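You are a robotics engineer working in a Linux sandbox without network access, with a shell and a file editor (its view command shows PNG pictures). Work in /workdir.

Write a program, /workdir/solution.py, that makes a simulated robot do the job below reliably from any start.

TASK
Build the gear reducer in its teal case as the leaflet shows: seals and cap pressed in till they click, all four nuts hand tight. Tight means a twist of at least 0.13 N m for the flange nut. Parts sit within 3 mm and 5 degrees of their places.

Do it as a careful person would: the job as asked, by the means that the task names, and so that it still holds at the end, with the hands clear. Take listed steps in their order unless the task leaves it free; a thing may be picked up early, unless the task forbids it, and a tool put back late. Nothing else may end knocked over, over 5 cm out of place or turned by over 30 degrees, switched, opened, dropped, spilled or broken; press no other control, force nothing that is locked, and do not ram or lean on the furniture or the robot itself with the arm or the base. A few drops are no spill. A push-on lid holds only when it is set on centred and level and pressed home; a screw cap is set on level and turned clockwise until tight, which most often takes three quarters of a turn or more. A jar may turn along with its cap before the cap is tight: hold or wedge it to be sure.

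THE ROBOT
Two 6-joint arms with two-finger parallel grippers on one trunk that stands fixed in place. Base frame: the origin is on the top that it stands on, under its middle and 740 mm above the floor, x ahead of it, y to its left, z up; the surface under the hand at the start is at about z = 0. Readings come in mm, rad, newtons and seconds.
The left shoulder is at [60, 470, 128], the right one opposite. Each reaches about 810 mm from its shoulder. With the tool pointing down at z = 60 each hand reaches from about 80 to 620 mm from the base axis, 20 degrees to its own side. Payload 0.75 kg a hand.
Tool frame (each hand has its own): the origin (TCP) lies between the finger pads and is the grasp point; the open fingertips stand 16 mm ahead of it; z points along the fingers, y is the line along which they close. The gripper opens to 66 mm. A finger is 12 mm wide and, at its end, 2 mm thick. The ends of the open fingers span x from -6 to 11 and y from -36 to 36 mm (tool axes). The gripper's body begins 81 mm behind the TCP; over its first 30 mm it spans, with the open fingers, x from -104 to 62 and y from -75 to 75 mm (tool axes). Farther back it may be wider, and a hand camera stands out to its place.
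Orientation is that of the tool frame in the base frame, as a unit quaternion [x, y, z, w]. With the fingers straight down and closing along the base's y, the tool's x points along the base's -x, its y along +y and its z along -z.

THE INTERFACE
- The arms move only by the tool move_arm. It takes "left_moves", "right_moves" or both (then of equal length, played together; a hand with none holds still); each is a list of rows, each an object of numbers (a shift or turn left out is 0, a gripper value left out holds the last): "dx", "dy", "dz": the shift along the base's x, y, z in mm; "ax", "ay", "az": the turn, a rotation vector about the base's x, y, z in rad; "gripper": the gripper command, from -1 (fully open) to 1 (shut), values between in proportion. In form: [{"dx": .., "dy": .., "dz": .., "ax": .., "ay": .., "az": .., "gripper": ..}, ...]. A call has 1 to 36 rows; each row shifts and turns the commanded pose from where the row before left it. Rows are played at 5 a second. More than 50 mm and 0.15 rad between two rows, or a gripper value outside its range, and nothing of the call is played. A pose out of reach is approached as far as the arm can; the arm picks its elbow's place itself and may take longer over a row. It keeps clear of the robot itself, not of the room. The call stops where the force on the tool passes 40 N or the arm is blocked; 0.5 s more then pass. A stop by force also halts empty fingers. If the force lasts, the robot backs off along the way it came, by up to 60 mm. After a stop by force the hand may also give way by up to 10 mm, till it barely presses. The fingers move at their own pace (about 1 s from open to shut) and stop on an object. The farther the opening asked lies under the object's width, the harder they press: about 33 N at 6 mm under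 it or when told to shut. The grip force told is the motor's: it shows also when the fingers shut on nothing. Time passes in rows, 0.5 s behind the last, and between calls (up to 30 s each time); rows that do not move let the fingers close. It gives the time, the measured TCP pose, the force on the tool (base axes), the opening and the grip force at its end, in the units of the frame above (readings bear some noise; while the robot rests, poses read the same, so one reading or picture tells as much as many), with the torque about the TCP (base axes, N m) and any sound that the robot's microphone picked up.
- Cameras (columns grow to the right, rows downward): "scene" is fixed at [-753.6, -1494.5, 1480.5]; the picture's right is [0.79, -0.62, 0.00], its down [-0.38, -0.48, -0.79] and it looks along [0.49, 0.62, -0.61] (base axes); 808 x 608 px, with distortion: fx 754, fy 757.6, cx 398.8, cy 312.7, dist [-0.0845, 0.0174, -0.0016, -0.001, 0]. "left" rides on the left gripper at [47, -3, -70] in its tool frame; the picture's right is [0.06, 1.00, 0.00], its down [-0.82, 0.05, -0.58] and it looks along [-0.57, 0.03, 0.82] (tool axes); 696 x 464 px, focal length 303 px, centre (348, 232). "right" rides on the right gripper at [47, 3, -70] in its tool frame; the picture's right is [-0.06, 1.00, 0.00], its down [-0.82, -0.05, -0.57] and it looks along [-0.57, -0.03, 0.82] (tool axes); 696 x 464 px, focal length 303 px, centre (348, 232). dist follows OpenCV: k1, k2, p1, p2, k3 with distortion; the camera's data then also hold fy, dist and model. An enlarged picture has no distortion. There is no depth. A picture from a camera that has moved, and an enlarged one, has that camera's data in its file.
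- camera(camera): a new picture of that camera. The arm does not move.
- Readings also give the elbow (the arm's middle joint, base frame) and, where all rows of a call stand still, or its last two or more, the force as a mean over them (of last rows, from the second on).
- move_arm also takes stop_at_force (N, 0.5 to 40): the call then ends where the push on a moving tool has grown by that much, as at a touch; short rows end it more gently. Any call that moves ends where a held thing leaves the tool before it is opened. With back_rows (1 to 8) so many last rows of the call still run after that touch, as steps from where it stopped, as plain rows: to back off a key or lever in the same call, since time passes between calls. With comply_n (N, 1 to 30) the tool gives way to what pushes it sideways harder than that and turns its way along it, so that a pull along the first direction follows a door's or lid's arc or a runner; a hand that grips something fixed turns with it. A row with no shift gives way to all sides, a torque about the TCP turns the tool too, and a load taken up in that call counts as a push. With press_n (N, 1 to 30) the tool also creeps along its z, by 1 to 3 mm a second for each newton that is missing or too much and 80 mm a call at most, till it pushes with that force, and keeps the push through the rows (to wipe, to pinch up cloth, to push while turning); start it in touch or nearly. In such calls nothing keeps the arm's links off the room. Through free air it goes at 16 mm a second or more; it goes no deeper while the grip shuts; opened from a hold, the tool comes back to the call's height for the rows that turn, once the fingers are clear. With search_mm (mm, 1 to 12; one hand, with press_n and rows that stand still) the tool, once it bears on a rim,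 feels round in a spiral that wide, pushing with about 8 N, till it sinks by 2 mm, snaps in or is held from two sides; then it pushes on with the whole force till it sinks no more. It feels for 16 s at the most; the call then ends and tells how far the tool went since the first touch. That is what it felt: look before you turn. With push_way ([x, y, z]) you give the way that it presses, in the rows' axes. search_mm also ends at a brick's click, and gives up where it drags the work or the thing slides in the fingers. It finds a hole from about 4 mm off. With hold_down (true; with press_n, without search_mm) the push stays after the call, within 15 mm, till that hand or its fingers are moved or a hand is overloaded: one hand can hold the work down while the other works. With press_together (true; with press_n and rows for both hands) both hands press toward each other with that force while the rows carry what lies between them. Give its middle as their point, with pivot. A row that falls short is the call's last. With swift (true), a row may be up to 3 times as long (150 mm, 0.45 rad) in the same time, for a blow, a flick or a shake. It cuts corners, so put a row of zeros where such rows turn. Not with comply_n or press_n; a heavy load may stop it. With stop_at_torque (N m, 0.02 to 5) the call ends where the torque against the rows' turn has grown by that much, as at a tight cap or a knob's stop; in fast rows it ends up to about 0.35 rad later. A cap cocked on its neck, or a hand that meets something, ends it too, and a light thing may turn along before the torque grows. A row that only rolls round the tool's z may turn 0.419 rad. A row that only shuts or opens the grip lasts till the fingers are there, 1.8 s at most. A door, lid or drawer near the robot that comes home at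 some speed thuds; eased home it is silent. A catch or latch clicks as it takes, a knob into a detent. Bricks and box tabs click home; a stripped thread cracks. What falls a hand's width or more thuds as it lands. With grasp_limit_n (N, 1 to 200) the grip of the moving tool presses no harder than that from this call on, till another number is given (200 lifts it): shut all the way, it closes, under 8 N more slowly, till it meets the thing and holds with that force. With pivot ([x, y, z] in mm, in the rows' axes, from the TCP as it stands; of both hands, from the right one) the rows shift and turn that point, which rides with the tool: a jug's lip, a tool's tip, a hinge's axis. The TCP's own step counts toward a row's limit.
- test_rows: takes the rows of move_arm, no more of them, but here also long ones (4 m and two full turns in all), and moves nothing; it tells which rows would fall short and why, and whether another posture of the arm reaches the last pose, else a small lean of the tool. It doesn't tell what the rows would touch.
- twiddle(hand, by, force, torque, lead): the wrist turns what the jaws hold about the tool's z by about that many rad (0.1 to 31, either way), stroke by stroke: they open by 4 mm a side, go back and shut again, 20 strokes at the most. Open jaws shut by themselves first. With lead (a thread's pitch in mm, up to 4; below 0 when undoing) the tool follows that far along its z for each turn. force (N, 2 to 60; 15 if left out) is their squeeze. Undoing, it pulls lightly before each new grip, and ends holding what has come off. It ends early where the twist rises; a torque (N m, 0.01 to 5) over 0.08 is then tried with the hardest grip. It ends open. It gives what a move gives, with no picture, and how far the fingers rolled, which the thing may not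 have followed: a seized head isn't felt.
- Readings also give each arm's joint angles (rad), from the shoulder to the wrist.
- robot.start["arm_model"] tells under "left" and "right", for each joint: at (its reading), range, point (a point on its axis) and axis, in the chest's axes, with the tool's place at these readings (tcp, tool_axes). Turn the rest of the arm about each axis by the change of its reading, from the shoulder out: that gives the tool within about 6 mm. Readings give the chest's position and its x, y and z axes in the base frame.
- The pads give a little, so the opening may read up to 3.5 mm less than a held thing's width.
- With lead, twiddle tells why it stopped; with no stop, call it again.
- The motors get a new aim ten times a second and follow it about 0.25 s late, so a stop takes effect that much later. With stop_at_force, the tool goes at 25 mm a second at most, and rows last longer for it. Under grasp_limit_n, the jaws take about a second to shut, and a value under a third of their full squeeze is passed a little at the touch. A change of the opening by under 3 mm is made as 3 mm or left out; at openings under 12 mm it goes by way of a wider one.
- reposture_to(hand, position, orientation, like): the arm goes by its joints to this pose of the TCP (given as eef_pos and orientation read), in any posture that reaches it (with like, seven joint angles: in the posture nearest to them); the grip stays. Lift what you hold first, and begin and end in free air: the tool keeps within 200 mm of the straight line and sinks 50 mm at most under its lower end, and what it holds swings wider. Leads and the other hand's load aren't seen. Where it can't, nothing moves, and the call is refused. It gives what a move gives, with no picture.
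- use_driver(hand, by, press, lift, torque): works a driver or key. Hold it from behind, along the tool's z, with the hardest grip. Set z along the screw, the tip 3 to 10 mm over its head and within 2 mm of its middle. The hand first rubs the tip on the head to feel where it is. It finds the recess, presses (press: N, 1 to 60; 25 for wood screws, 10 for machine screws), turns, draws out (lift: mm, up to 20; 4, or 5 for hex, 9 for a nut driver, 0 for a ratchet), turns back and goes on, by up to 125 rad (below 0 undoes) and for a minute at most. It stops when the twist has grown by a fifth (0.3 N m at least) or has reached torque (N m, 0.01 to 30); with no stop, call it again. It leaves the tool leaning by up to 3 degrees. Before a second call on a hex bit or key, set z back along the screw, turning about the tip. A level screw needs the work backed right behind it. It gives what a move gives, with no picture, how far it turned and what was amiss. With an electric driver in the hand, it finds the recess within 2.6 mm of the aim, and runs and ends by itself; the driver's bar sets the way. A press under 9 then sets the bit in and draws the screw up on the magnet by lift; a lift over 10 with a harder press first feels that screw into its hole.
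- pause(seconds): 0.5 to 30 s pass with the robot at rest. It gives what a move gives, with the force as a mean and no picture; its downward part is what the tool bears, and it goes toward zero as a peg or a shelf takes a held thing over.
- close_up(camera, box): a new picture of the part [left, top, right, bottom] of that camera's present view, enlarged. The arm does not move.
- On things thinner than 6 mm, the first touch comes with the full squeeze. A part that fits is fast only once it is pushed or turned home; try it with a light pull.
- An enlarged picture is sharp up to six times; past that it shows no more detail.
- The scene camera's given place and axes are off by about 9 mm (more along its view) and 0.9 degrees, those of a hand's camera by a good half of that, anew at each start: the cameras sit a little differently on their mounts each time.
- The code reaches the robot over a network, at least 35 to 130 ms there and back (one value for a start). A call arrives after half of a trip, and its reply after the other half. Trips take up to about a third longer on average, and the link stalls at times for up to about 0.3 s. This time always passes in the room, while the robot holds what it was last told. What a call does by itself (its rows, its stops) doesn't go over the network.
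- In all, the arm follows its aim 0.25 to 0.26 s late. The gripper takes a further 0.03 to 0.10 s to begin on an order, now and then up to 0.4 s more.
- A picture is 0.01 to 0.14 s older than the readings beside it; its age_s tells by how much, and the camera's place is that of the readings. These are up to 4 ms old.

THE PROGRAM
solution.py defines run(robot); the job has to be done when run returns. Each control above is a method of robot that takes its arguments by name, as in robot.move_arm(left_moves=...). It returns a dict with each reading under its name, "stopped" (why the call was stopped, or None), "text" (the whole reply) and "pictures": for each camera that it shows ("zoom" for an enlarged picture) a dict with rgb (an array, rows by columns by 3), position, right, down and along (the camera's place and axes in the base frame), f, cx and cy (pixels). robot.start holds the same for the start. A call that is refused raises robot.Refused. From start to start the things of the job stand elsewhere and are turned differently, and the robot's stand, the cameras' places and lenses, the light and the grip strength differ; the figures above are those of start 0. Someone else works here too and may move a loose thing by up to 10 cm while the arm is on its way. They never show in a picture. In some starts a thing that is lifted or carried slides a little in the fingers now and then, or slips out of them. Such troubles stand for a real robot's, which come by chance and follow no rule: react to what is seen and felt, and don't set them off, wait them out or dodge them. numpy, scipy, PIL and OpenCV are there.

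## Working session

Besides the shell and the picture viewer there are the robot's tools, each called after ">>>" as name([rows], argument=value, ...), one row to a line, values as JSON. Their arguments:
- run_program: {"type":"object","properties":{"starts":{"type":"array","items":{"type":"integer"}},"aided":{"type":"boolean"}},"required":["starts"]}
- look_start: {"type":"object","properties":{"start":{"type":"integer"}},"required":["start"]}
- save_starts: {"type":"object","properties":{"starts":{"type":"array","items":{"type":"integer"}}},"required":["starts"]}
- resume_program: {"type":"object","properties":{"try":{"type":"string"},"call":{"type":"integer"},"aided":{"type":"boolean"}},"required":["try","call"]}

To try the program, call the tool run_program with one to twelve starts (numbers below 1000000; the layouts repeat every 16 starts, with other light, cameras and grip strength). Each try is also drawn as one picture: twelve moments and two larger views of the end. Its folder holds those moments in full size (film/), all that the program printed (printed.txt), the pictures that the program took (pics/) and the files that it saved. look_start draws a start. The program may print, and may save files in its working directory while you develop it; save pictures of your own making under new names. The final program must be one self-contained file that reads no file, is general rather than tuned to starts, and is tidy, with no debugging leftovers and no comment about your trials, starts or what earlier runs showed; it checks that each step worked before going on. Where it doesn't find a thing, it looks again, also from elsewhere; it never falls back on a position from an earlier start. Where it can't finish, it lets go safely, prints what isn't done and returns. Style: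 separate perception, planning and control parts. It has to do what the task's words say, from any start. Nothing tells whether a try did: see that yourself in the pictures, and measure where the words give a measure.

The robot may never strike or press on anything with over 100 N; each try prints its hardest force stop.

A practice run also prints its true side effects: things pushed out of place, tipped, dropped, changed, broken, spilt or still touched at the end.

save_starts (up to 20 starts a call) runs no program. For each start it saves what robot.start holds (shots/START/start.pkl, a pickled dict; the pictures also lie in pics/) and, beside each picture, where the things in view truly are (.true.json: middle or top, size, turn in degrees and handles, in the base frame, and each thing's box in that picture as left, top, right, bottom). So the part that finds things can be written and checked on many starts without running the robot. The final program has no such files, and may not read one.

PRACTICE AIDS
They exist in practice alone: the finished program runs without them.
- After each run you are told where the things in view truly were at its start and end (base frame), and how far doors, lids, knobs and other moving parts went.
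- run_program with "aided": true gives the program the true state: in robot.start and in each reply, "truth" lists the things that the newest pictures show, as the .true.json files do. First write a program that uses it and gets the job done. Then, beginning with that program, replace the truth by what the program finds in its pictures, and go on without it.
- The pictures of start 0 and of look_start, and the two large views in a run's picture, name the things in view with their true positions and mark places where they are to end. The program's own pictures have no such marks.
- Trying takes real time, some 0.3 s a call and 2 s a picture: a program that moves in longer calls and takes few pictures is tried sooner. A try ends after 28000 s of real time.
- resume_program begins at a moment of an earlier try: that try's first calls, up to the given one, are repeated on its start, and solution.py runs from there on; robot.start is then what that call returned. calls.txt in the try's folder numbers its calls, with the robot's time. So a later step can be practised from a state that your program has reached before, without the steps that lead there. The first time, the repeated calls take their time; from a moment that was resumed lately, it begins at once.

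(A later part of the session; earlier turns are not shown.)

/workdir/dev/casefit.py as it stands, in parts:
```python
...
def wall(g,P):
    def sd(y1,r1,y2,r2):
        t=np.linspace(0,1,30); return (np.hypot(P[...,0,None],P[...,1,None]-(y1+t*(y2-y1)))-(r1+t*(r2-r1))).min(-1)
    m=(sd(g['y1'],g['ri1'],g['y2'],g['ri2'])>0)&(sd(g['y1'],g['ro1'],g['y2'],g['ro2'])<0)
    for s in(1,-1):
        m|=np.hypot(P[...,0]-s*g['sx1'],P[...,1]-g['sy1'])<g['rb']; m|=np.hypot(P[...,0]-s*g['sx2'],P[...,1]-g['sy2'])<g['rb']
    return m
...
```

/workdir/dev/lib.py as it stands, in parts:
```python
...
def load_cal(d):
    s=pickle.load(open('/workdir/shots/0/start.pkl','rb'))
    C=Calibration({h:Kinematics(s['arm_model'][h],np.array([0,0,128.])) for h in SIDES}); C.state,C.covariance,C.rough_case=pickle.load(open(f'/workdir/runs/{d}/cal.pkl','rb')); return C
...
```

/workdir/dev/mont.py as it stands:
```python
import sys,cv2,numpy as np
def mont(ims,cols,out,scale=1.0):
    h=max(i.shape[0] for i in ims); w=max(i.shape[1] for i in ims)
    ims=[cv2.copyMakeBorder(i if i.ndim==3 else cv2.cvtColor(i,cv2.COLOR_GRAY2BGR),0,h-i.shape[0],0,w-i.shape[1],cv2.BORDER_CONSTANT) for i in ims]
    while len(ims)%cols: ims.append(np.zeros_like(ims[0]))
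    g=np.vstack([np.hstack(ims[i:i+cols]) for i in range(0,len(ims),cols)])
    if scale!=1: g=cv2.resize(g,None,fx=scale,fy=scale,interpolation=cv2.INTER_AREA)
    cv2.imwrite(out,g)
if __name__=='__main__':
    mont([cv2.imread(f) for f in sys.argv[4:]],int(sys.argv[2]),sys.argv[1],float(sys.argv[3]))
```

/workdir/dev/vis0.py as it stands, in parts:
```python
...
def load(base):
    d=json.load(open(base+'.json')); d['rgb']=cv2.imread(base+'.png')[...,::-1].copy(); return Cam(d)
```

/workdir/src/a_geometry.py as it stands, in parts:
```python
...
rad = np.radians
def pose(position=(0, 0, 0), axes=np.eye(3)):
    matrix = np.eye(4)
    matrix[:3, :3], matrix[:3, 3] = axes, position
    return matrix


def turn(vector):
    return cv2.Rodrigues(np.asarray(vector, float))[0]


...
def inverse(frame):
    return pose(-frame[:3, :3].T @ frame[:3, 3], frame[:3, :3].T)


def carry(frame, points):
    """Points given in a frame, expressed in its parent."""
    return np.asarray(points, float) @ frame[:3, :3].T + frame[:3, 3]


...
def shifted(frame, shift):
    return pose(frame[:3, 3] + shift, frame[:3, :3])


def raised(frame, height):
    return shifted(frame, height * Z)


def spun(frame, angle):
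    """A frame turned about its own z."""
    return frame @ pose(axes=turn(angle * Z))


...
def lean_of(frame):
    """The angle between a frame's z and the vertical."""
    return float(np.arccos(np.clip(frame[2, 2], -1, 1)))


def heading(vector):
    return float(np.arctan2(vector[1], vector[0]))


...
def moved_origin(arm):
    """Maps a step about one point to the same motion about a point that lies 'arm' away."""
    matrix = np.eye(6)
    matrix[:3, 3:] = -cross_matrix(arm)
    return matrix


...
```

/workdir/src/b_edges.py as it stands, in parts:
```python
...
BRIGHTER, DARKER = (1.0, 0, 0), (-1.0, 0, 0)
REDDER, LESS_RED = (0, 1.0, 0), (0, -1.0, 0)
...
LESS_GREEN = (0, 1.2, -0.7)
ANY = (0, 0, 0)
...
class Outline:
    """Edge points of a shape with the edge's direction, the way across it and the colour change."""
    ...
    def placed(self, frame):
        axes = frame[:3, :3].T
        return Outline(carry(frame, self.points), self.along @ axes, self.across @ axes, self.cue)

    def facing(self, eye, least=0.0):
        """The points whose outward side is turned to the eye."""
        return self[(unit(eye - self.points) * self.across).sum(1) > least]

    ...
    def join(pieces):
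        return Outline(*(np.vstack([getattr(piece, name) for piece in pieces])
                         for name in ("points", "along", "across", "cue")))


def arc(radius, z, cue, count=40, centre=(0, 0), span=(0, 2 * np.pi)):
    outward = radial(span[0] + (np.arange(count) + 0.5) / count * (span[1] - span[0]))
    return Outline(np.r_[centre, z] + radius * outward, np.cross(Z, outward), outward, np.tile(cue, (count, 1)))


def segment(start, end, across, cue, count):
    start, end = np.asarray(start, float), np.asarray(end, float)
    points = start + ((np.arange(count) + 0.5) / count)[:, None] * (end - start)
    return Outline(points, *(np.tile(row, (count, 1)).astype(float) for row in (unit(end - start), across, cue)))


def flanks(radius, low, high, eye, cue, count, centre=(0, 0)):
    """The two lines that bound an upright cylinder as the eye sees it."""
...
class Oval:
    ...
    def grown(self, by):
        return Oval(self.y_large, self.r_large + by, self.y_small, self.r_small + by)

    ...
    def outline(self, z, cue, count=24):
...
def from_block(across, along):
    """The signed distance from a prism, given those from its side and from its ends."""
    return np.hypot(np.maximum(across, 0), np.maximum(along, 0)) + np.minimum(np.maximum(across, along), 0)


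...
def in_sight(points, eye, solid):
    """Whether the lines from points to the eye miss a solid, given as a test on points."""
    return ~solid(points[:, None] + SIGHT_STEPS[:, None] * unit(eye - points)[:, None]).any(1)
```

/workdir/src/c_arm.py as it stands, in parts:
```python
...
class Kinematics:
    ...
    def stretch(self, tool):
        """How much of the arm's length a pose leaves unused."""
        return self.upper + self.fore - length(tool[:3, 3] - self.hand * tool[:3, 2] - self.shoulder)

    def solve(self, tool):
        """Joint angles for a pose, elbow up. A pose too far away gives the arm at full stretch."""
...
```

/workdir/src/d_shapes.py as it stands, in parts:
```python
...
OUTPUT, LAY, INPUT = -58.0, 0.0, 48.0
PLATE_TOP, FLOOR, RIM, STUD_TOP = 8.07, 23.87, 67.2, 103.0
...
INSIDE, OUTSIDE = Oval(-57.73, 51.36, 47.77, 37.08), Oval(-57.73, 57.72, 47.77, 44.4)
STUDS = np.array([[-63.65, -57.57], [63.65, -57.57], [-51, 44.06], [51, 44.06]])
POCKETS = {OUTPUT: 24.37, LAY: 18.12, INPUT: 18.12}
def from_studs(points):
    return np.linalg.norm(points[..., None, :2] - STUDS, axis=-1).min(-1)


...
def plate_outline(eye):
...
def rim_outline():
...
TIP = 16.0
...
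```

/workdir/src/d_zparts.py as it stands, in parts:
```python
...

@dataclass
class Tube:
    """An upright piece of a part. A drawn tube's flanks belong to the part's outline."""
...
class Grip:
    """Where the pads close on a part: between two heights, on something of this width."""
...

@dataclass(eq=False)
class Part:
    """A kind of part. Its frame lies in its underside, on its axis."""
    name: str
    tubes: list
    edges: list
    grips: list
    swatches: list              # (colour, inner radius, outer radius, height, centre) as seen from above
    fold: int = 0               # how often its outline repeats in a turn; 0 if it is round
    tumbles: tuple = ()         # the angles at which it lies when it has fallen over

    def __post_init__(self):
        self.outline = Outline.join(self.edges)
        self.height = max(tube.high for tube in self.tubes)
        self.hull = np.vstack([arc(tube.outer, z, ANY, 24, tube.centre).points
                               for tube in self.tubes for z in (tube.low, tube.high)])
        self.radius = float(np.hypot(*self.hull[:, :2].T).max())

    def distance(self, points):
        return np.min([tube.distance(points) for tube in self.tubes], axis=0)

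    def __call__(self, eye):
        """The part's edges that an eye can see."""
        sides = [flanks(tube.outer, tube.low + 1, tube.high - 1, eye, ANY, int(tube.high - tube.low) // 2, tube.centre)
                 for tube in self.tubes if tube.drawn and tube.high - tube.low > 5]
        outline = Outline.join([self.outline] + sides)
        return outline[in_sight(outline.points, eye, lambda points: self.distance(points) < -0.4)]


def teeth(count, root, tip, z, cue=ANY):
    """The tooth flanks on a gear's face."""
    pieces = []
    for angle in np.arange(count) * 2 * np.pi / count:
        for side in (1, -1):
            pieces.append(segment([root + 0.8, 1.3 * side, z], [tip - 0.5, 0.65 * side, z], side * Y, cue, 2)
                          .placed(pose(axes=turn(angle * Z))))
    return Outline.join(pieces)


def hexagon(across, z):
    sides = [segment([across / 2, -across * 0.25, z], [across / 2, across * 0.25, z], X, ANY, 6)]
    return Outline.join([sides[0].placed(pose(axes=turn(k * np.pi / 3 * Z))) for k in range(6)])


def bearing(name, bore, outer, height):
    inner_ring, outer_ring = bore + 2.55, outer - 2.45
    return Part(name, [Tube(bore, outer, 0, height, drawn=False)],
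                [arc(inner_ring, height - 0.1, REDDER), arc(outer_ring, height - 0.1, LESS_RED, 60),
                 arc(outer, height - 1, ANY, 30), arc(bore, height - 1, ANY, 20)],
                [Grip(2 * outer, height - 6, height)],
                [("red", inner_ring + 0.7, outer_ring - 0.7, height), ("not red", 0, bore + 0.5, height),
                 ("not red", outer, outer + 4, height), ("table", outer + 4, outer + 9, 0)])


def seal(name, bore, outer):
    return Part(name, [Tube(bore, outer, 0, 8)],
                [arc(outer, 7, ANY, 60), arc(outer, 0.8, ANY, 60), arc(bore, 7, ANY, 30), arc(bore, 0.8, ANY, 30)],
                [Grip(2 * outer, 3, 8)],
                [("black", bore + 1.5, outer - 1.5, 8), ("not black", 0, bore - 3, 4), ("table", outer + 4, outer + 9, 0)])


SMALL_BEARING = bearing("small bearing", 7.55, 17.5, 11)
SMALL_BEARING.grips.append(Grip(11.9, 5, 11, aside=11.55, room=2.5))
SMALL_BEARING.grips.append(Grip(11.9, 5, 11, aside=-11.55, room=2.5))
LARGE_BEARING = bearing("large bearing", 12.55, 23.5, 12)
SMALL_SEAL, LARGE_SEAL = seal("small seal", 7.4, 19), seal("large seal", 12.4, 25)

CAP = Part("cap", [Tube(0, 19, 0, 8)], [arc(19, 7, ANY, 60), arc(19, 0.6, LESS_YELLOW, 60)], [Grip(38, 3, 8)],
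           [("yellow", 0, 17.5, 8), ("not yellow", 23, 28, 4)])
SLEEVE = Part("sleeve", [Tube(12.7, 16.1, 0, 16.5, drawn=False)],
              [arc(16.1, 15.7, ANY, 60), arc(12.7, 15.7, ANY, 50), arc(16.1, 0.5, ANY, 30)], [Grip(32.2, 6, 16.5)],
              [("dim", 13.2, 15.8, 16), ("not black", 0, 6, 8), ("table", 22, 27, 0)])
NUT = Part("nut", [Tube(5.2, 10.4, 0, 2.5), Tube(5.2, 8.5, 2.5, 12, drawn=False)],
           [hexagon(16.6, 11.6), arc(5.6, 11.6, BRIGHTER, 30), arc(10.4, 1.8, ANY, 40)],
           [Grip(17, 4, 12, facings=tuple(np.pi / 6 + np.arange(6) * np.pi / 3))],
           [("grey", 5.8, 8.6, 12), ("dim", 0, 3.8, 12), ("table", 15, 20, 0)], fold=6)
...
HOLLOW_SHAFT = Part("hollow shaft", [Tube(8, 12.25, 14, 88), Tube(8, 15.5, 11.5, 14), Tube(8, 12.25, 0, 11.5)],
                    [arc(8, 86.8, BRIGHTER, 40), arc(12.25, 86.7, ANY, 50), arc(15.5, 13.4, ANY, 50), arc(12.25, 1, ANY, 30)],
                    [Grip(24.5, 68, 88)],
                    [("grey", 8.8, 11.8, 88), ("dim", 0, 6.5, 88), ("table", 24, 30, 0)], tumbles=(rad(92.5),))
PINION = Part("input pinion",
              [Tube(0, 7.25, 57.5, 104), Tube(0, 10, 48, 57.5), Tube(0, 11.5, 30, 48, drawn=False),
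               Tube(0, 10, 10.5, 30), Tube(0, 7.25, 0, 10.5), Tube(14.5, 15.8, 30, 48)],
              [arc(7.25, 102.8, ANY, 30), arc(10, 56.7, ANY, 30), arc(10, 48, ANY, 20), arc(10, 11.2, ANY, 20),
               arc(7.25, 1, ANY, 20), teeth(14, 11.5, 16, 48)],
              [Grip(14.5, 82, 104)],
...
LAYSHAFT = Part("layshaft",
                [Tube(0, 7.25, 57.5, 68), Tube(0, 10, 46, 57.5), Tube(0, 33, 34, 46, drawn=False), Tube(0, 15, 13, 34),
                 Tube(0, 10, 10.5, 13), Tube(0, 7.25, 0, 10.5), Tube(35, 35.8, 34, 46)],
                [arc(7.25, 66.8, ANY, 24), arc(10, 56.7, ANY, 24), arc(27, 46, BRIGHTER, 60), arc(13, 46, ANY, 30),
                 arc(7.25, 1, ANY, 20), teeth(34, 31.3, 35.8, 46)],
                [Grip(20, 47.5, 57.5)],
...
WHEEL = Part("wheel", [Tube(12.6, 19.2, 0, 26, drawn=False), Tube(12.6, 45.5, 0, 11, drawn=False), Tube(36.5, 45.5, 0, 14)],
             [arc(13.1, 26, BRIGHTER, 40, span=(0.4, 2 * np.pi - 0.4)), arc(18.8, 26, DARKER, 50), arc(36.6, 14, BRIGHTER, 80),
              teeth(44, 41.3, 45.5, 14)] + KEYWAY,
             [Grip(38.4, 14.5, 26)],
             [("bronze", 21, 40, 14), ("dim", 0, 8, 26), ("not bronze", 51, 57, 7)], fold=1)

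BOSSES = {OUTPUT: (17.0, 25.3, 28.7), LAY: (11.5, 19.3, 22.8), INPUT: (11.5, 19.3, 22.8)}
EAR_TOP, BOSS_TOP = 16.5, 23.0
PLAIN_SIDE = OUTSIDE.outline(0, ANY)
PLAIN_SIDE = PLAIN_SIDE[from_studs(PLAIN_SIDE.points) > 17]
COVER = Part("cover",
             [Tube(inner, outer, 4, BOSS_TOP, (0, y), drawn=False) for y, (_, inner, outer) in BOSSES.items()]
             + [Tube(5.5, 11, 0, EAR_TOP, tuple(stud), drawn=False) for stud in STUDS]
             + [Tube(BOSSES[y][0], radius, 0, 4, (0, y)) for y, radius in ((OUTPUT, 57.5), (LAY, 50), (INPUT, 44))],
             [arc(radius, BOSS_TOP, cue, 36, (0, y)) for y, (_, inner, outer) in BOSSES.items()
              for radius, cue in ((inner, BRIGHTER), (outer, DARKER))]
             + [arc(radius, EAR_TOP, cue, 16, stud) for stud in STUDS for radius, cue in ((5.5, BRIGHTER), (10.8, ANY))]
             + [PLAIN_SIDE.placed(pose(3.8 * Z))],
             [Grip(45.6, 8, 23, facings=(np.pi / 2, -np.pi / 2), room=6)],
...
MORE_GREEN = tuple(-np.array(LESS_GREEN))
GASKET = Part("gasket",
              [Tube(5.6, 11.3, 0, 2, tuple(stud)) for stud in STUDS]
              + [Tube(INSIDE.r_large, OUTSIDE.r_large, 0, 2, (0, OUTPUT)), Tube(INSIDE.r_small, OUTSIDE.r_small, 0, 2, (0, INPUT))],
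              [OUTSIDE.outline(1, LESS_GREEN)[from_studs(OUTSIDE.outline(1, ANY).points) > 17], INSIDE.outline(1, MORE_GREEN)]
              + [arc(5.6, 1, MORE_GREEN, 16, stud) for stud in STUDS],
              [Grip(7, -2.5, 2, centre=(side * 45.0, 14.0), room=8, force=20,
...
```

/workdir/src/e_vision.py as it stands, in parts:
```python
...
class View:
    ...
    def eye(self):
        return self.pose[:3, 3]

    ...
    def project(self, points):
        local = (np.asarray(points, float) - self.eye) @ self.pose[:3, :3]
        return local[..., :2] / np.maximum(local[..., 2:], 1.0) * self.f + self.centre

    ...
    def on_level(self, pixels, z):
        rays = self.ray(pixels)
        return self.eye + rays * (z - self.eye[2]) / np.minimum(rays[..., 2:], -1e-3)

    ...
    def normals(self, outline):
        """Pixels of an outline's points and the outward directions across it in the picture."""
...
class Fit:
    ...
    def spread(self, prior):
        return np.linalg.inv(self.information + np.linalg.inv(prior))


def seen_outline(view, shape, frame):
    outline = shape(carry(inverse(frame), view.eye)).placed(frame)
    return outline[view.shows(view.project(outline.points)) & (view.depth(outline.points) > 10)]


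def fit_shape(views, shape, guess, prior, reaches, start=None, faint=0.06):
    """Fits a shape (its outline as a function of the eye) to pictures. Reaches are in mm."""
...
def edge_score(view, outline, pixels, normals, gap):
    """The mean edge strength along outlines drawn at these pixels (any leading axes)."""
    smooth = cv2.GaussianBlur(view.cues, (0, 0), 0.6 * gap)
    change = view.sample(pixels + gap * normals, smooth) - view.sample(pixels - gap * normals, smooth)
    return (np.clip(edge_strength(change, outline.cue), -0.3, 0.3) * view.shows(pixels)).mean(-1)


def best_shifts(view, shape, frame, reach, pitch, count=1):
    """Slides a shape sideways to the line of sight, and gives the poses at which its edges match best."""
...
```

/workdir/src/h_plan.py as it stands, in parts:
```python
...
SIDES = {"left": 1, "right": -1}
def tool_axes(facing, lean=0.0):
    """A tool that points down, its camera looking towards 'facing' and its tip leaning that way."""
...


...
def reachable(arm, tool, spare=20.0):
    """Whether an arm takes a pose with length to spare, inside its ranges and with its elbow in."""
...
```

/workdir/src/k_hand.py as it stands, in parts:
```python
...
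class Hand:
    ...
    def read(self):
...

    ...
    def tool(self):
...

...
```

```bash
cd /workdir; head -12 runs/010_start0/calls.txt | cut -c1-200; tail -2 runs/010_start0/calls.txt | cut -c1-200; python3 - <<'E'
exec(open('/workdir/dev/lib.py').read())
C=load_cal('010_start0')
for s in SIDES: a=C.arms[s]; print(s,a.low,a.high,a.crook,a.shoulder)
E
python3 - <<'E'
import re
p='/workdir/src/d_zparts.py'; s=open(p).read()
def rep(a,b):
    global s
    assert s.count(a)==1,(a,s.count(a)); s=s.replace(a,b)
rep('def teeth(count, root, tip, z, cue=ANY):','def teeth(count, root, tip, z, half=1.0):')
rep('''segment([root + 0.8, 1.3 * side, z], [tip - 0.5, 0.65 * side, z], side * Y, cue, 2)''','''segment([root + 0.8, (half + 0.65) * side, z], [tip - 0.5, half * side, z], side * Y, ANY, 2)''')
rep('''def bearing(name, bore, outer, height):
    inner_ring, outer_ring = bore + 2.55, outer - 2.45
''','''def bearing(name, bore, inner_ring, outer_ring, outer, height):
''')
rep('''[arc(inner_ring, height - 0.1, REDDER), arc(outer_ring, height - 0.1, LESS_RED, 60),
                 arc(outer, height - 1, ANY, 30), arc(bore, height - 1, ANY, 20)],''','''[arc(inner_ring, height - 0.45, REDDER), arc(outer_ring, height - 0.45, LESS_RED, 60),
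                 arc(outer, height - 0.6, ANY, 30), arc(bore, height - 0.6, ANY, 20)],''')
rep('bearing("small bearing", 7.55, 17.5, 11)','bearing("small bearing", 7.55, 10.1, 15.05, 17.5, 11)')
rep('bearing("large bearing", 12.55, 23.5, 12)','bearing("large bearing", 12.55, 15.25, 20.65, 23.5, 12)')
rep('seal("small seal", 7.4, 19), seal("large seal", 12.4, 25)','seal("small seal", 7.65, 19), seal("large seal", 12.65, 25)')
rep('[hexagon(16.6, 11.6), arc(5.6, 11.6, BRIGHTER, 30), arc(10.4, 1.8, ANY, 40)]','[hexagon(16.4, 11.6), arc(5.9, 11.6, BRIGHTER, 30), arc(10.55, 1.8, ANY, 40)]')
rep('arc(8, 86.8, BRIGHTER, 40)','arc(7.85, 86.8, BRIGHTER, 40)')
rep('arc(7.25, 102.8, ANY, 30)','arc(7.25, 103.2, ANY, 30)')
rep('teeth(14, 11.5, 16, 48)','teeth(14, 11.5, 16, 48, 0.75)')
rep('arc(10, 56.7, ANY, 24), arc(27, 46, BRIGHTER, 60), arc(13, 46, ANY, 30)','arc(9.7, 57.4, ANY, 24), arc(27, 45.7, BRIGHTER, 60), arc(13, 45.7, ANY, 30)')
rep('teeth(34, 31.3, 35.8, 46)','teeth(34, 31.3, 35.8, 45.7)')
rep('arc(36.6, 14, BRIGHTER, 80)','arc(36.6, 13.7, BRIGHTER, 80)')
rep('teeth(44, 41.3, 45.5, 14)','teeth(44, 41.3, 45.5, 13.7)')
rep('BOSSES = {OUTPUT: (17.0, 25.3, 28.7), LAY: (11.5, 19.3, 22.8), INPUT: (11.5, 19.3, 22.8)}','BOSSES = {OUTPUT: (17.0, 25.45, 28.7), LAY: (11.5, 19.45, 22.8), INPUT: (11.5, 19.45, 22.8)}')
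rep('EAR_TOP, BOSS_TOP = 16.5, 23.0','EAR_TOP, BOSS_TOP = 16.2, 23.0')
rep('((5.5, BRIGHTER), (10.8, ANY))','((5.35, BRIGHTER), (10.8, ANY))')
rep('[PLAIN_SIDE.placed(pose(3.8 * Z))]','[PLAIN_SIDE.placed(pose(3.2 * Z))]')
rep('''PLAIN_SIDE = OUTSIDE.outline(0, ANY)''','''PLAIN_SIDE = OUTSIDE.grown(0.2).outline(0, ANY)''')
rep('''[OUTSIDE.outline(1, LESS_GREEN)[from_studs(OUTSIDE.outline(1, ANY).points) > 17], INSIDE.outline(1, MORE_GREEN)]''','''[PLAIN_SIDE.placed(pose(Z)).cued(LESS_GREEN), INSIDE.grown(-0.15).outline(1, MORE_GREEN)]''')
rep('arc(5.6, 1, MORE_GREEN, 16, stud)','arc(5.4, 1, MORE_GREEN, 16, stud)')
open(p,'w').write(s)
p='/workdir/src/b_edges.py'; s=open(p).read()
rep('''    def facing(self''','''    def cued(self, cue):
        return Outline(self.points, self.along, self.across, np.tile(cue, (len(self), 1)))

    def facing(self''')
open(p,'w').write(s)
E
rm -f pics/a.png; python3 dev/refine.py | grep -v '   el'
```

```text
1 1.2 s move_arm
2 2.6 s move_arm
3 2.6 s camera
4 3.8 s move_arm
5 3.8 s camera
6 5.2 s move_arm
7 5.3 s camera
8 6.5 s move_arm
9 6.5 s camera
10 7.3 s move_arm
11 7.3 s close_up
12 8.4 s move_arm
91 126.9 s move_arm
92 126.9 s close_up
left [-3.05 -1.82  0.03 -3.05 -1.83 -3.05] [3.05 1.22 3.11 3.05 2.2  3.05] 0.19576952656325375 [ 60. 470. 128.]
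right [-3.05 -1.82  0.03 -3.05 -1.83 -3.05] [3.05 1.22 3.11 3.05 2.2  3.05] 0.1957975723360662 [  60. -470.  128.]
wheel [0.76, 0.75, 0.59]
gasket [0.51, 0.56, 0.57]
cover [0.77, 0.63, 0.75, 0.7, 0.78, 0.69]
hollow shaft [0.9, 0.89, 0.97, 0.87, 0.84, 0.86, 0.96, 0.81]
input pinion [0.72, 0.69, 0.48, 0.67, 0.67, 0.41, 0.7, 0.5, 0.74, 0.7, 0.68, 0.7, 0.82, 0.82]
layshaft [0.68, 0.7, 0.66, 0.79, 0.86, 0.63, 0.67, 0.87, 0.84]
sleeve [0.87, 0.88]
small seal [0.96, 0.96]
large seal [0.94, 0.95]
cap [0.92, 0.9]
small bearing [0.87]
large bearing [0.72, 0.8]
nut [0.91]
```

View /workdir/pics/a.png

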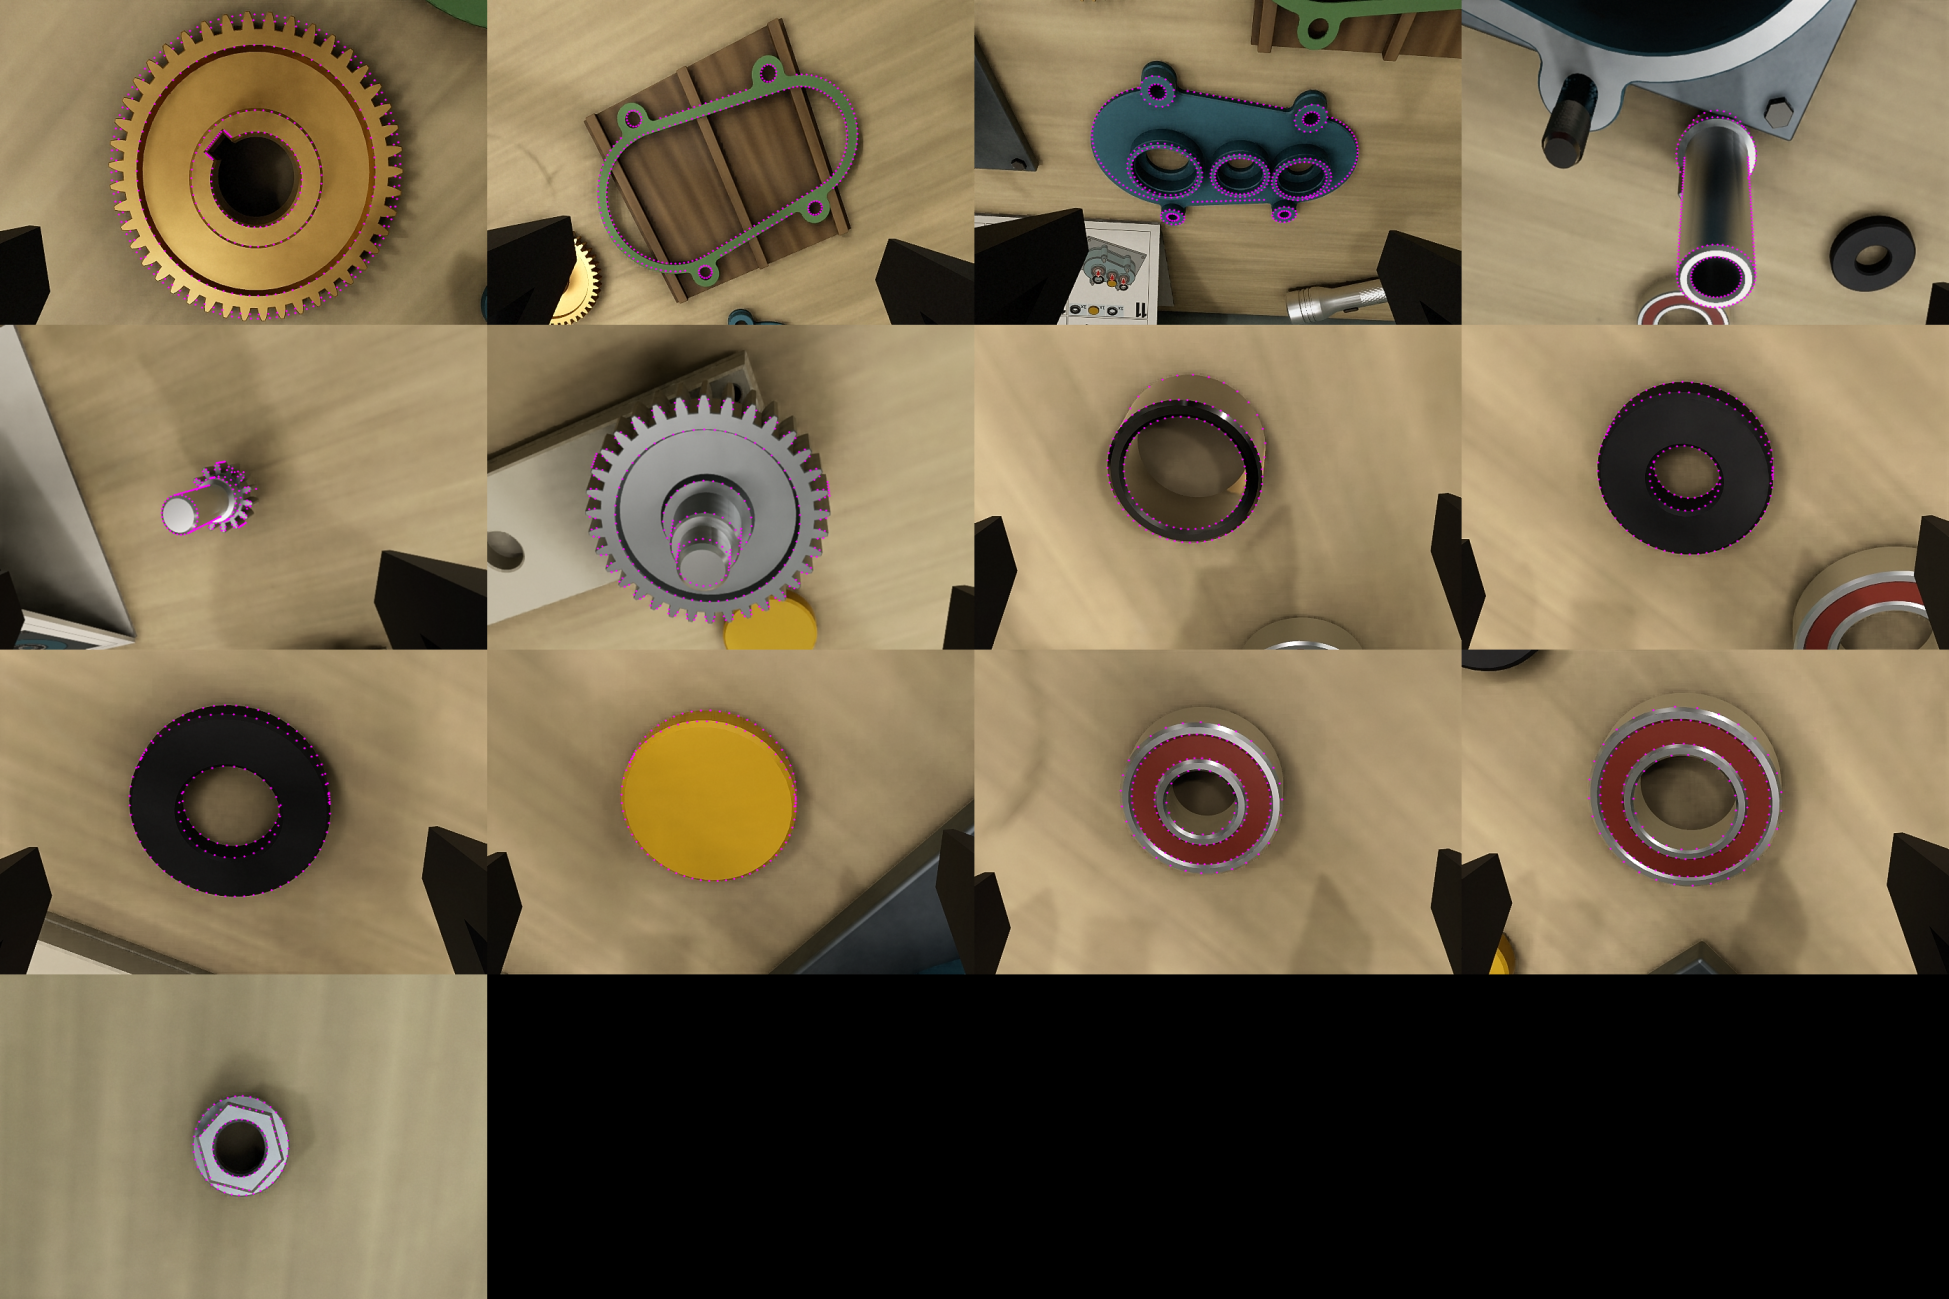

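```bash
cd /workdir; python3 - <<'E'
p='/workdir/src/d_zparts.py'; s=open(p).read()
def rep(a,b):
    global s
    assert s.count(a)==1,(a,s.count(a)); s=s.replace(a,b)
a=s.index('@dataclass\nclass Tube'); b=s.index('@dataclass\nclass Grip')
s=s[:a]+'''class Prism:
    """An upright piece of a thing, between the heights low and high."""

    def distance(self, points, footed=False):
        """Signed distance from the piece. A footed piece reaches down to the table."""
        along = points[..., 2] - self.high
        return from_block(self.across(points), along if footed else np.maximum(along, self.low - points[..., 2]))

    def corners(self):
        return np.vstack([self.border() + z * Z for z in (self.low, self.high)])


@dataclass
class Tube(Prism):
    """A round piece. A drawn tube's flanks belong to the part's outline."""
    inner: float
    outer: float
    low: float
    high: float
    centre: tuple = (0.0, 0.0)
    drawn: bool = True

    def across(self, points):
        radius = np.hypot(points[..., 0] - self.centre[0], points[..., 1] - self.centre[1])
        return np.maximum(radius - self.outer, self.inner - radius if self.inner else -np.inf)

    def border(self):
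        return arc(self.outer, 0, ANY, 24, self.centre).points


@dataclass
class Block(Prism):
    half: tuple
    low: float
    high: float
    centre: tuple = (0.0, 0.0)
    drawn = False

    def across(self, points):
        return from_block(*np.moveaxis(abs(points[..., :2] - self.centre) - self.half, -1, 0))

    def border(self):
        return np.c_[np.array([[1, 1], [-1, 1], [-1, -1], [1, -1]]) * self.half + self.centre, np.zeros(4)]


@dataclass
class Wall(Prism):
    """A piece that follows the case's wall."""
    low: float
    high: float
    drawn = False

    def across(self, points):
        return np.maximum(OUTSIDE.distance(points), -INSIDE.distance(points))

    def border(self):
        return OUTSIDE.outline(0, ANY, 8).points


'''+s[b:]
a=s.index('@dataclass(eq=False)\nclass Part'); b=s.index('def teeth')
s=s[:a]+'''@dataclass(eq=False)
class Part:
    """A kind of thing. Its frame lies in its underside, on its axis."""
    name: str
    pieces: list
    edges: list = ()
    grips: list = ()
    swatches: list = ()         # (colour, inner radius, outer radius, height, centre) as seen from above
    fold: int = 0               # how often its outline repeats in a turn; 0 if it is round
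    tumbles: tuple = ()         # the angles at which it lies when it has fallen over

    def __post_init__(self):
        self.hull = np.vstack([piece.corners() for piece in self.pieces])
        self.height = float(self.hull[:, 2].max())
        self.radius = float(np.hypot(*self.hull[:, :2].T).max())

    def distance(self, points, footed=False):
        return np.min([piece.distance(points, footed) for piece in self.pieces], axis=0)

    def __call__(self, eye):
        """The part's edges that an eye can see."""
        sides = [flanks(tube.outer, tube.low + 1, tube.high - 1, eye, ANY, int(tube.high - tube.low) // 2, tube.centre)
                 for tube in self.pieces if tube.drawn and tube.high - tube.low > 5]
        outline = Outline.join(self.edges + sides)
        return outline[in_sight(outline.points, eye, lambda points: self.distance(points) < -0.4)]


'''+s[b:]
rep('''              [Tube(5.6, 11.3, 0, 2, tuple(stud)) for stud in STUDS]
              + [Tube(INSIDE.r_large, OUTSIDE.r_large, 0, 2, (0, OUTPUT)), Tube(INSIDE.r_small, OUTSIDE.r_small, 0, 2, (0, INPUT))],''',
'''              [Tube(5.6, 11.3, 0, 2, tuple(stud)) for stud in STUDS] + [Wall(0, 2)],''')
rep('Grip(2 * outer, height - 6, height)','Grip(2 * outer, height - 5, height)')
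rep('''SMALL_BEARING.grips.append(Grip(11.9, 5, 11, aside=11.55, room=2.5))
SMALL_BEARING.grips.append(Grip(11.9, 5, 11, aside=-11.55, room=2.5))
''','''SMALL_BEARING.grips += [Grip(11.9, 6, 11, aside=side * 11.55, room=2.5) for side in (1, -1)]
''')
s+='''
CASE = Part("case",
            [Block((83.4, 121.15), 0, PLATE_TOP, (0, -13.15)), Wall(0, RIM)]
            + [Tube(0, 11.1, 0, RIM, tuple(stud), drawn=False) for stud in STUDS]
            + [Tube(0, 4.9, RIM, STUD_TOP, tuple(stud)) for stud in STUDS],
            [arc(radius, FLOOR, REDDER, 36, (0, y)) for y, radius in POCKETS.items()] + [rim_outline()])
MAST = Part("mast", [Tube(0, 55, 0, 40), Tube(0, 35, 0, 600)])
PEDESTAL = Part("arm's foot", [Tube(0, 108, 0, 22), Tube(0, 65, 0, 170)])
RACK = Part("rack", [Block((25, 97), 0, 14)])
TRAY = Part("tray", [Block((62, 95), 0, 3, (0, -12))] + [Block((62, 4), 0, 10, (0, y)) for y in (-85, -11, 59)])
LEAFLET = Part("leaflet", [Block((60, 213), 0, 300, (60, 0))])
LEAFLET_LEAN = rad(25)


@dataclass(eq=False)
class Item:
    """A thing and where it is."""
    part: Part
    pose: np.ndarray

    @property
    def place(self):
        return self.pose[:3, 3]

    @property
    def hull(self):
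        return carry(self.pose, self.part.hull)

    @property
    def upright(self):
        return lean_of(self.pose) < rad(20)

    def distance(self, points, footed=False):
        return self.part.distance(carry(inverse(self.pose), points), footed and self.upright)

    def outline(self, eye):
        return self.part(carry(inverse(self.pose), eye)).placed(self.pose)


class Bench:
    """Everything on the table."""

    def __init__(self, case, loose, fixtures):
        self.case, self.loose, self.fixtures, self.fitted = Item(CASE, case), loose, fixtures, []

    def things(self, ignore=()):
        return [item for item in [self.case] + self.fixtures + self.fitted + self.loose if item not in ignore]

    def fitted_one(self, part):
        return next((item for item in self.fitted if item.part is part), None)

    def in_case(self, y, z, x=0.0):
        return self.case.pose @ pose([x, y, z])

    def clearance(self, ignore=(), enough=12.0):
        """A function that tells how near points come to anything on their way down from above."""
        boxes = [(item, item.hull[:, :2].min(0) - enough, item.hull.max(0) + enough) for item in self.things(ignore)]

        def nearest(points):
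            least, low, high = enough, points.min(0), points.max(0)
            for item, start, end in boxes:
                if (high[:2] > start).all() and (low < end).all():
                    near = points[(points[:, :2] > start).all(1) & (points < end).all(1)]
                    least = min(least, item.distance(near, footed=True).min(initial=enough))
            return least
        return nearest

    def covers(self, points, eye, also=(), ignore=()):
        """Whether the case, its parts or some other things stand between points and an eye."""
        items = [item for item in [self.case] + self.fitted + list(also) if item not in ignore]

        def solid(probes):
            inside = np.zeros(probes.shape[:-1], bool)
            for item in items:
                near = ((probes > item.hull.min(0)) & (probes < item.hull.max(0))).all(-1)
                inside[near] |= item.distance(probes[near]) < -0.4
            return inside
        return ~in_sight(points, eye, solid)

    def assembly(self, eye, held=()):
        """The edges of the case and its parts that an eye sees, as a shape in the case's frame."""
        into_case = inverse(self.case.pose)
        outline = Outline.join([item.outline(eye) for item in [self.case] + self.fitted])
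        closed = RIM + 3.5 if self.fitted_one(COVER) else RIM + 0.5 if self.fitted_one(GASKET) else 0
        outline = Outline.join([outline[outline.points[:, 2] > closed],
                                plate_outline(carry(into_case, eye)).placed(self.case.pose)])
        outline = outline[~self.covers(outline.points, eye, held)].placed(into_case)
        return lambda _eye: outline
'''
open(p,'w').write(s)
E
cat >> src/g_scene.py <<'E'


# ======================================================================================
# PERCEPTION: measuring parts
# ======================================================================================

FINE_REACHES = [1.5, 1.0, 0.8, 0.6, 0.5]


def best_spin(view, shape, frame, period, count):
    """Turns a shape about its axis to where its edges match best."""
    def score(turned):
        outline = seen_outline(view, shape, turned)
        return edge_score(view, outline, *view.normals(outline), 1.5) if len(outline) > 8 else -1

    return max((spun(frame, angle) for angle in np.arange(count) * period / count), key=score)


def measure_on_table(view, item, reach):
    """Fits a part that stands within reach of where it is thought to be."""
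    part, fits = item.part, []
    middle = carry(item.pose, 0.7 * part.height * Z)
    for frame in best_shifts(view, part, item.pose, reach, max(0.8, reach / 14), 3):
        seen = view.on_level(view.project(middle + frame[:3, 3] - item.place), middle[2])
        frame = shifted(item.pose, seen - middle)
        if part.fold > 1:
            frame = best_spin(view, part, frame, 2 * np.pi / part.fold, 8)
        fits.append(fit_shape(view, part, frame, spread(3, 0.3, 1.5, 5), [2.5] * (part.fold == 1) + FINE_REACHES))
    return max(fits, key=lambda fit: fit.matched)


def measure_in_hand(view, part, expected):
    """Fits a held part. The pads let it slide along them and pitch, but hardly anything else."""
    axes = np.kron(np.eye(2), view.tool[:3, :3])
    prior = np.diag(np.r_[2.5, 0.6, 2.5, rad([1.0, 3.0, 2.0])] ** 2)
    lever = moved_origin(expected[:3, 3] - carry(view.tool, TIP * Z))
    prior = lever @ axes @ prior @ axes.T @ lever.T
    fits = [fit_shape(view, part, expected, prior, FINE_REACHES, start)
            for start in [expected] + best_shifts(view, part, expected, 7, 0.7, 2)]
    return max(fits, key=lambda fit: fit.matched)


def measure_assembly(view, bench, held=()):
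    """Where the case appears to be from the arm's present posture."""
    shape = bench.assembly(view.eye, held)
    centre = pose(carry(inverse(bench.case.pose), view.tool[:3, 3]))
    lever = moved_origin(bench.case.place - view.tool[:3, 3])
    prior = lever @ spread(1.5, 0.3) @ lever.T
    return fit_shape(view, shape, bench.case.pose, prior, [3, 2, 1.5, 1, 0.7, 0.7])
E
sed -i '/centre = pose(carry(inverse(bench.case.pose), view.tool/d' src/g_scene.py
cat >> src/h_plan.py <<'E'


# ======================================================================================
# PLANNING: grasps
# ======================================================================================

PAD = 3.0
LEANS = rad([0, 4, -4, 8, -8, 12, -12, 16, -16, 20, -20, 25, -25, 30, -30])
FACINGS = rad(np.arange(0, 360, 10))


def box_points(low, high, pitch):
    grids = np.meshgrid(*(np.linspace(a, b, int((b - a) / pitch) + 2) for a, b in zip(low, high)))
    points = np.stack(grids, -1).reshape(-1, 3)
    return points[((points == low) | (points == high)).any(1)]


def finger_points():
    """Points on a finger, with y counted from its pad."""
    layers = []
    for z in np.r_[TIP:-30:-4, -34:-81:-9]:
        low, high = (np.interp(-z, [-TIP, 20, 50], edge) for edge in ([-2.5, -16, -26], [9, 14, 17]))
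        layers.append(box_points((low, 0, z), (high, min(42, 2 + 0.575 * (TIP - z)), z), 6 if z > -30 else 10))
    return np.unique(np.vstack(layers), axis=0)


FINGER_POINTS = finger_points()
BODY_POINTS = np.vstack([box_points((-25, -75, -111), (35, 75, -81), 11), box_points((42, -15, -100), (66, 15, -66), 9),
                         box_points((-104, -22, -140), (-55, 22, -92), 11)])


def hand_points(opening):
    return np.vstack([(FINGER_POINTS + opening / 2 * Y) * (1, side, 1) for side in (1, -1)] + [BODY_POINTS])


def grasp_pose(grip, facing, lean):
    """The tool's pose in the frame of the part that it grips."""
    axes, depth = tool_axes(facing, lean), (grip.high - grip.low) / 2
    middle = np.r_[grip.centre, grip.low + depth] + grip.aside * axes[:, 1]
    return pose(middle - axes @ [PAD, 0, TIP - depth], axes)


@dataclass
class Seat:
    """Where a part is to go."""
    pose: np.ndarray
    entry: float                # from this far above on, the part has to be lined up
    release: float = 0.0        # the fingers get no farther than this above it
    keyed: bool = False         # whether the part's turn about its axis matters
    hosts: tuple = ()           # things that the fingertips may touch


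@dataclass
class Hold:
    """How a hand takes a part: the tool's facing in the part's frame at the pick and at the seat."""
    side: str
    grip: Grip
    lean: float
    taken: float
    set_down: float
    merit: float

    @property
    def grasp(self):
        return grasp_pose(self.grip, self.taken, self.lean)


def rate_tool(arm, tool, rise, points, clearance):
    """The merit of working at a tool pose that is reached from so far above."""
    if not (reachable(arm, tool, 12) and reachable(arm, raised(tool, rise), 8)):
        return -np.inf
    room = clearance(carry(tool, points))
    if room < 1.0:
        return -np.inf
    return 8 * np.log(room) - 0.12 * max(0.0, 50 - arm.stretch(tool)) - 0.8 * arm.solve(tool)[5] ** 2


def plan_hold(bench, arms, item, seat):
    """The best way for one hand to take a part to a seat, or None."""
    at_pick, at_seat = bench.clearance([item]), bench.clearance([item, *seat.hosts])
    best = None
    for grip in item.part.grips:
        opened, loosened = hand_points(grip.width + 2 * grip.room), hand_points(grip.width + 3)
        takes = np.array(grip.facings) if grip.facings else FACINGS
        sets = takes if seat.keyed else FACINGS
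        for lean in LEANS:
            toll = 0.35 * np.degrees(abs(lean)) + (6 if grip.aside else 0)
            if best and best.merit > 16 * np.log(12) - toll:
                break
            for side, arm in arms.items():
                placed = np.array([rate_tool(arm, raised(seat.pose, seat.release) @ grasp_pose(grip, facing, lean),
                                             seat.entry - seat.release + 10, loosened, at_seat) for facing in sets])
                if not np.isfinite(placed).any():
                    continue
                picked = np.array([rate_tool(arm, item.pose @ grasp_pose(grip, facing, lean), 25, opened, at_pick)
                                   for facing in takes])
                take, put = ((picked + placed).argmax(),) * 2 if seat.keyed else (picked.argmax(), placed.argmax())
                merit = picked[take] + placed[put] - toll
                if np.isfinite(merit) and (best is None or merit > best.merit):
                    best = Hold(side, grip, lean, takes[take], sets[put], merit)
    return best
E
cat > dev/t_plan.py <<'E'
exec(open('/workdir/dev/lib.py').read())
NAMES={'small ball bearing':SMALL_BEARING,'large ball bearing':LARGE_BEARING,'small oil seal':SMALL_SEAL,'large oil seal':LARGE_SEAL,'blind cap':CAP,'spacer sleeve':SLEEVE,'hollow output shaft':HOLLOW_SHAFT,'input pinion shaft':PINION,'layshaft gear':LAYSHAFT,'bronze output wheel':WHEEL,'green gasket':GASKET,'gear case cover':COVER,'flange nut':NUT}
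def layout(s):
    T={}
    for f in glob.glob(f'/workdir/shots/{s}/pics/*.true.json'):
        d=json.load(open(f)); d=d if isinstance(d,list) else d.get('things',d)
        for t in d: T[(t['name'],tuple(t['centre']))]=t
    L=[]
    for (n,c),t in T.items():
        p=NAMES[n]; F=pose([c[0],c[1]+12*(p in(GASKET,COVER)),10*(p is GASKET)],turn(Z*rad(t['yaw']+(90 if p in(GASKET,COVER) else -90))))
        L.append(Item(p,F))
    g=[i for i in L if i.part is GASKET][0]
    case=pose([g.place[0]+110,g.place[1]-368,0])
    fx=[Item(MAST,pose([-10,0,0])),Item(PEDESTAL,pose([60,470,0])),Item(PEDESTAL,pose([60,-470,0])),Item(RACK,case@pose([92,-268,0])),Item(TRAY,raised(g.pose,-10)),Item(LEAFLET,case@pose([148,-10,0],turn(LEAFLET_LEAN*Y)))]
    return Bench(case,L,fx)
if __name__=='__main__':
    arms=load_cal('010_start0').arms
    B=layout(int(sys.argv[1])); print(B.case.place)
    def go(part,seat):
        r=[]
        for it in [i for i in B.loose if i.part is part]:
            t=time.time(); h=plan_hold(B,arms,it,seat); r.append((h.merit if h else -99,it))
            print(f'{part.name:14}',it.place[:2],'->',(h.side,h.grip.aside,round(np.degrees(h.lean)),round(np.degrees(h.taken+heading(it.pose[:3,0]))),round(np.degrees(h.set_down)),round(h.merit,1)) if h else None,'%.1fs'%(time.time()-t))
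        if r:
            it=max(r,key=lambda x:x[0])[1]; B.loose.remove(it); it.pose=seat.pose; B.fitted.append(it); return it
    go(LARGE_BEARING,Seat(B.in_case(OUTPUT,15),9,2.5)); go(SMALL_BEARING,Seat(B.in_case(LAY,15),9,3.5)); go(SMALL_BEARING,Seat(B.in_case(INPUT,15),9,3.5))
    go(HOLLOW_SHAFT,Seat(B.in_case(OUTPUT,15.5),12)); go(WHEEL,Seat(B.in_case(OUTPUT,29.5),75,keyed=True,hosts=(B.fitted[-1],))); go(SLEEVE,Seat(B.in_case(OUTPUT,55.5),49,hosts=(B.fitted[-2],)))
    go(LAYSHAFT,Seat(B.in_case(LAY,15.5),30)); go(PINION,Seat(B.in_case(INPUT,15.5),30)); go(GASKET,Seat(B.in_case(0,RIM),37,4,True)); c=go(COVER,Seat(B.in_case(0,RIM+2),52,0,True,tuple(B.fitted[-3:])))
    go(LARGE_BEARING,Seat(B.in_case(OUTPUT,73.2),31,13,hosts=(c,))); go(SMALL_BEARING,Seat(B.in_case(LAY,73.2),20,14,hosts=(c,))); go(SMALL_BEARING,Seat(B.in_case(INPUT,73.2),47,14,hosts=(c,)))
E
python3 dev/t_plan.py 0
```

```text
[415. -12.   0.]
large bearing  [  55. -235.] -> None 0.4s
large bearing  [ 297. -250.] -> None 0.4s
small bearing  [ 320. -500.] -> ('right', 0.0, 0, -11, 0, np.float64(33.7)) 0.5s
small bearing  [129. -61.] -> ('right', 0.0, 0, 80, 0, np.float64(33.7)) 0.6s
small bearing  [ 335. -432.] -> ('right', 0.0, 0, 367, 0, np.float64(33.7)) 0.6s
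small bearing  [ 477. -429.] -> ('right', 0.0, 0, 362, 0, np.float64(33.7)) 0.5s
small bearing  [ 320. -500.] -> ('right', -11.55, 12, -11, 30, np.float64(17.8)) 1.6s
small bearing  [ 335. -432.] -> ('right', -11.55, 12, 367, 30, np.float64(17.8)) 1.6s
small bearing  [ 477. -429.] -> ('right', -11.55, 12, 382, 30, np.float64(17.7)) 1.6s
hollow shaft   [ 386. -248.] -> ('right', 0.0, 0, 395, 50, np.float64(38.7)) 0.0s
wheel          [259.  91.] -> ('right', 0.0, 4, 87, 10, np.float64(33.0)) 0.3s
sleeve         [314. 197.] -> ('left', 0.0, 25, -45, 310, np.float64(19.7)) 0.5s
layshaft       [ 606. -290.] -> ('right', 0.0, 20, 21, 70, np.float64(32.0)) 0.3s
input pinion   [ 422. -361.] -> ('right', 0.0, 25, 12, 50, np.float64(30.5)) 0.2s
gasket         [305. 356.] -> ('left', 0.0, 4, -97, -97, np.float64(8.8)) 0.1s
cover          [475. 263.] -> ('left', 0.0, 16, -90, -90, np.float64(29.6)) 0.0s
large bearing  [ 297. -250.] -> ('right', 0.0, 0, 400, 50, np.float64(38.4)) 0.1s
small bearing  [ 320. -500.] -> ('right', 0.0, 12, -11, 50, np.float64(34.3)) 0.2s
small bearing  [ 477. -429.] -> ('right', 0.0, 12, 362, 50, np.float64(34.3)) 0.2s
small bearing  [ 320. -500.] -> ('right', 0.0, 25, -11, 50, np.float64(30.8)) 0.5s
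```

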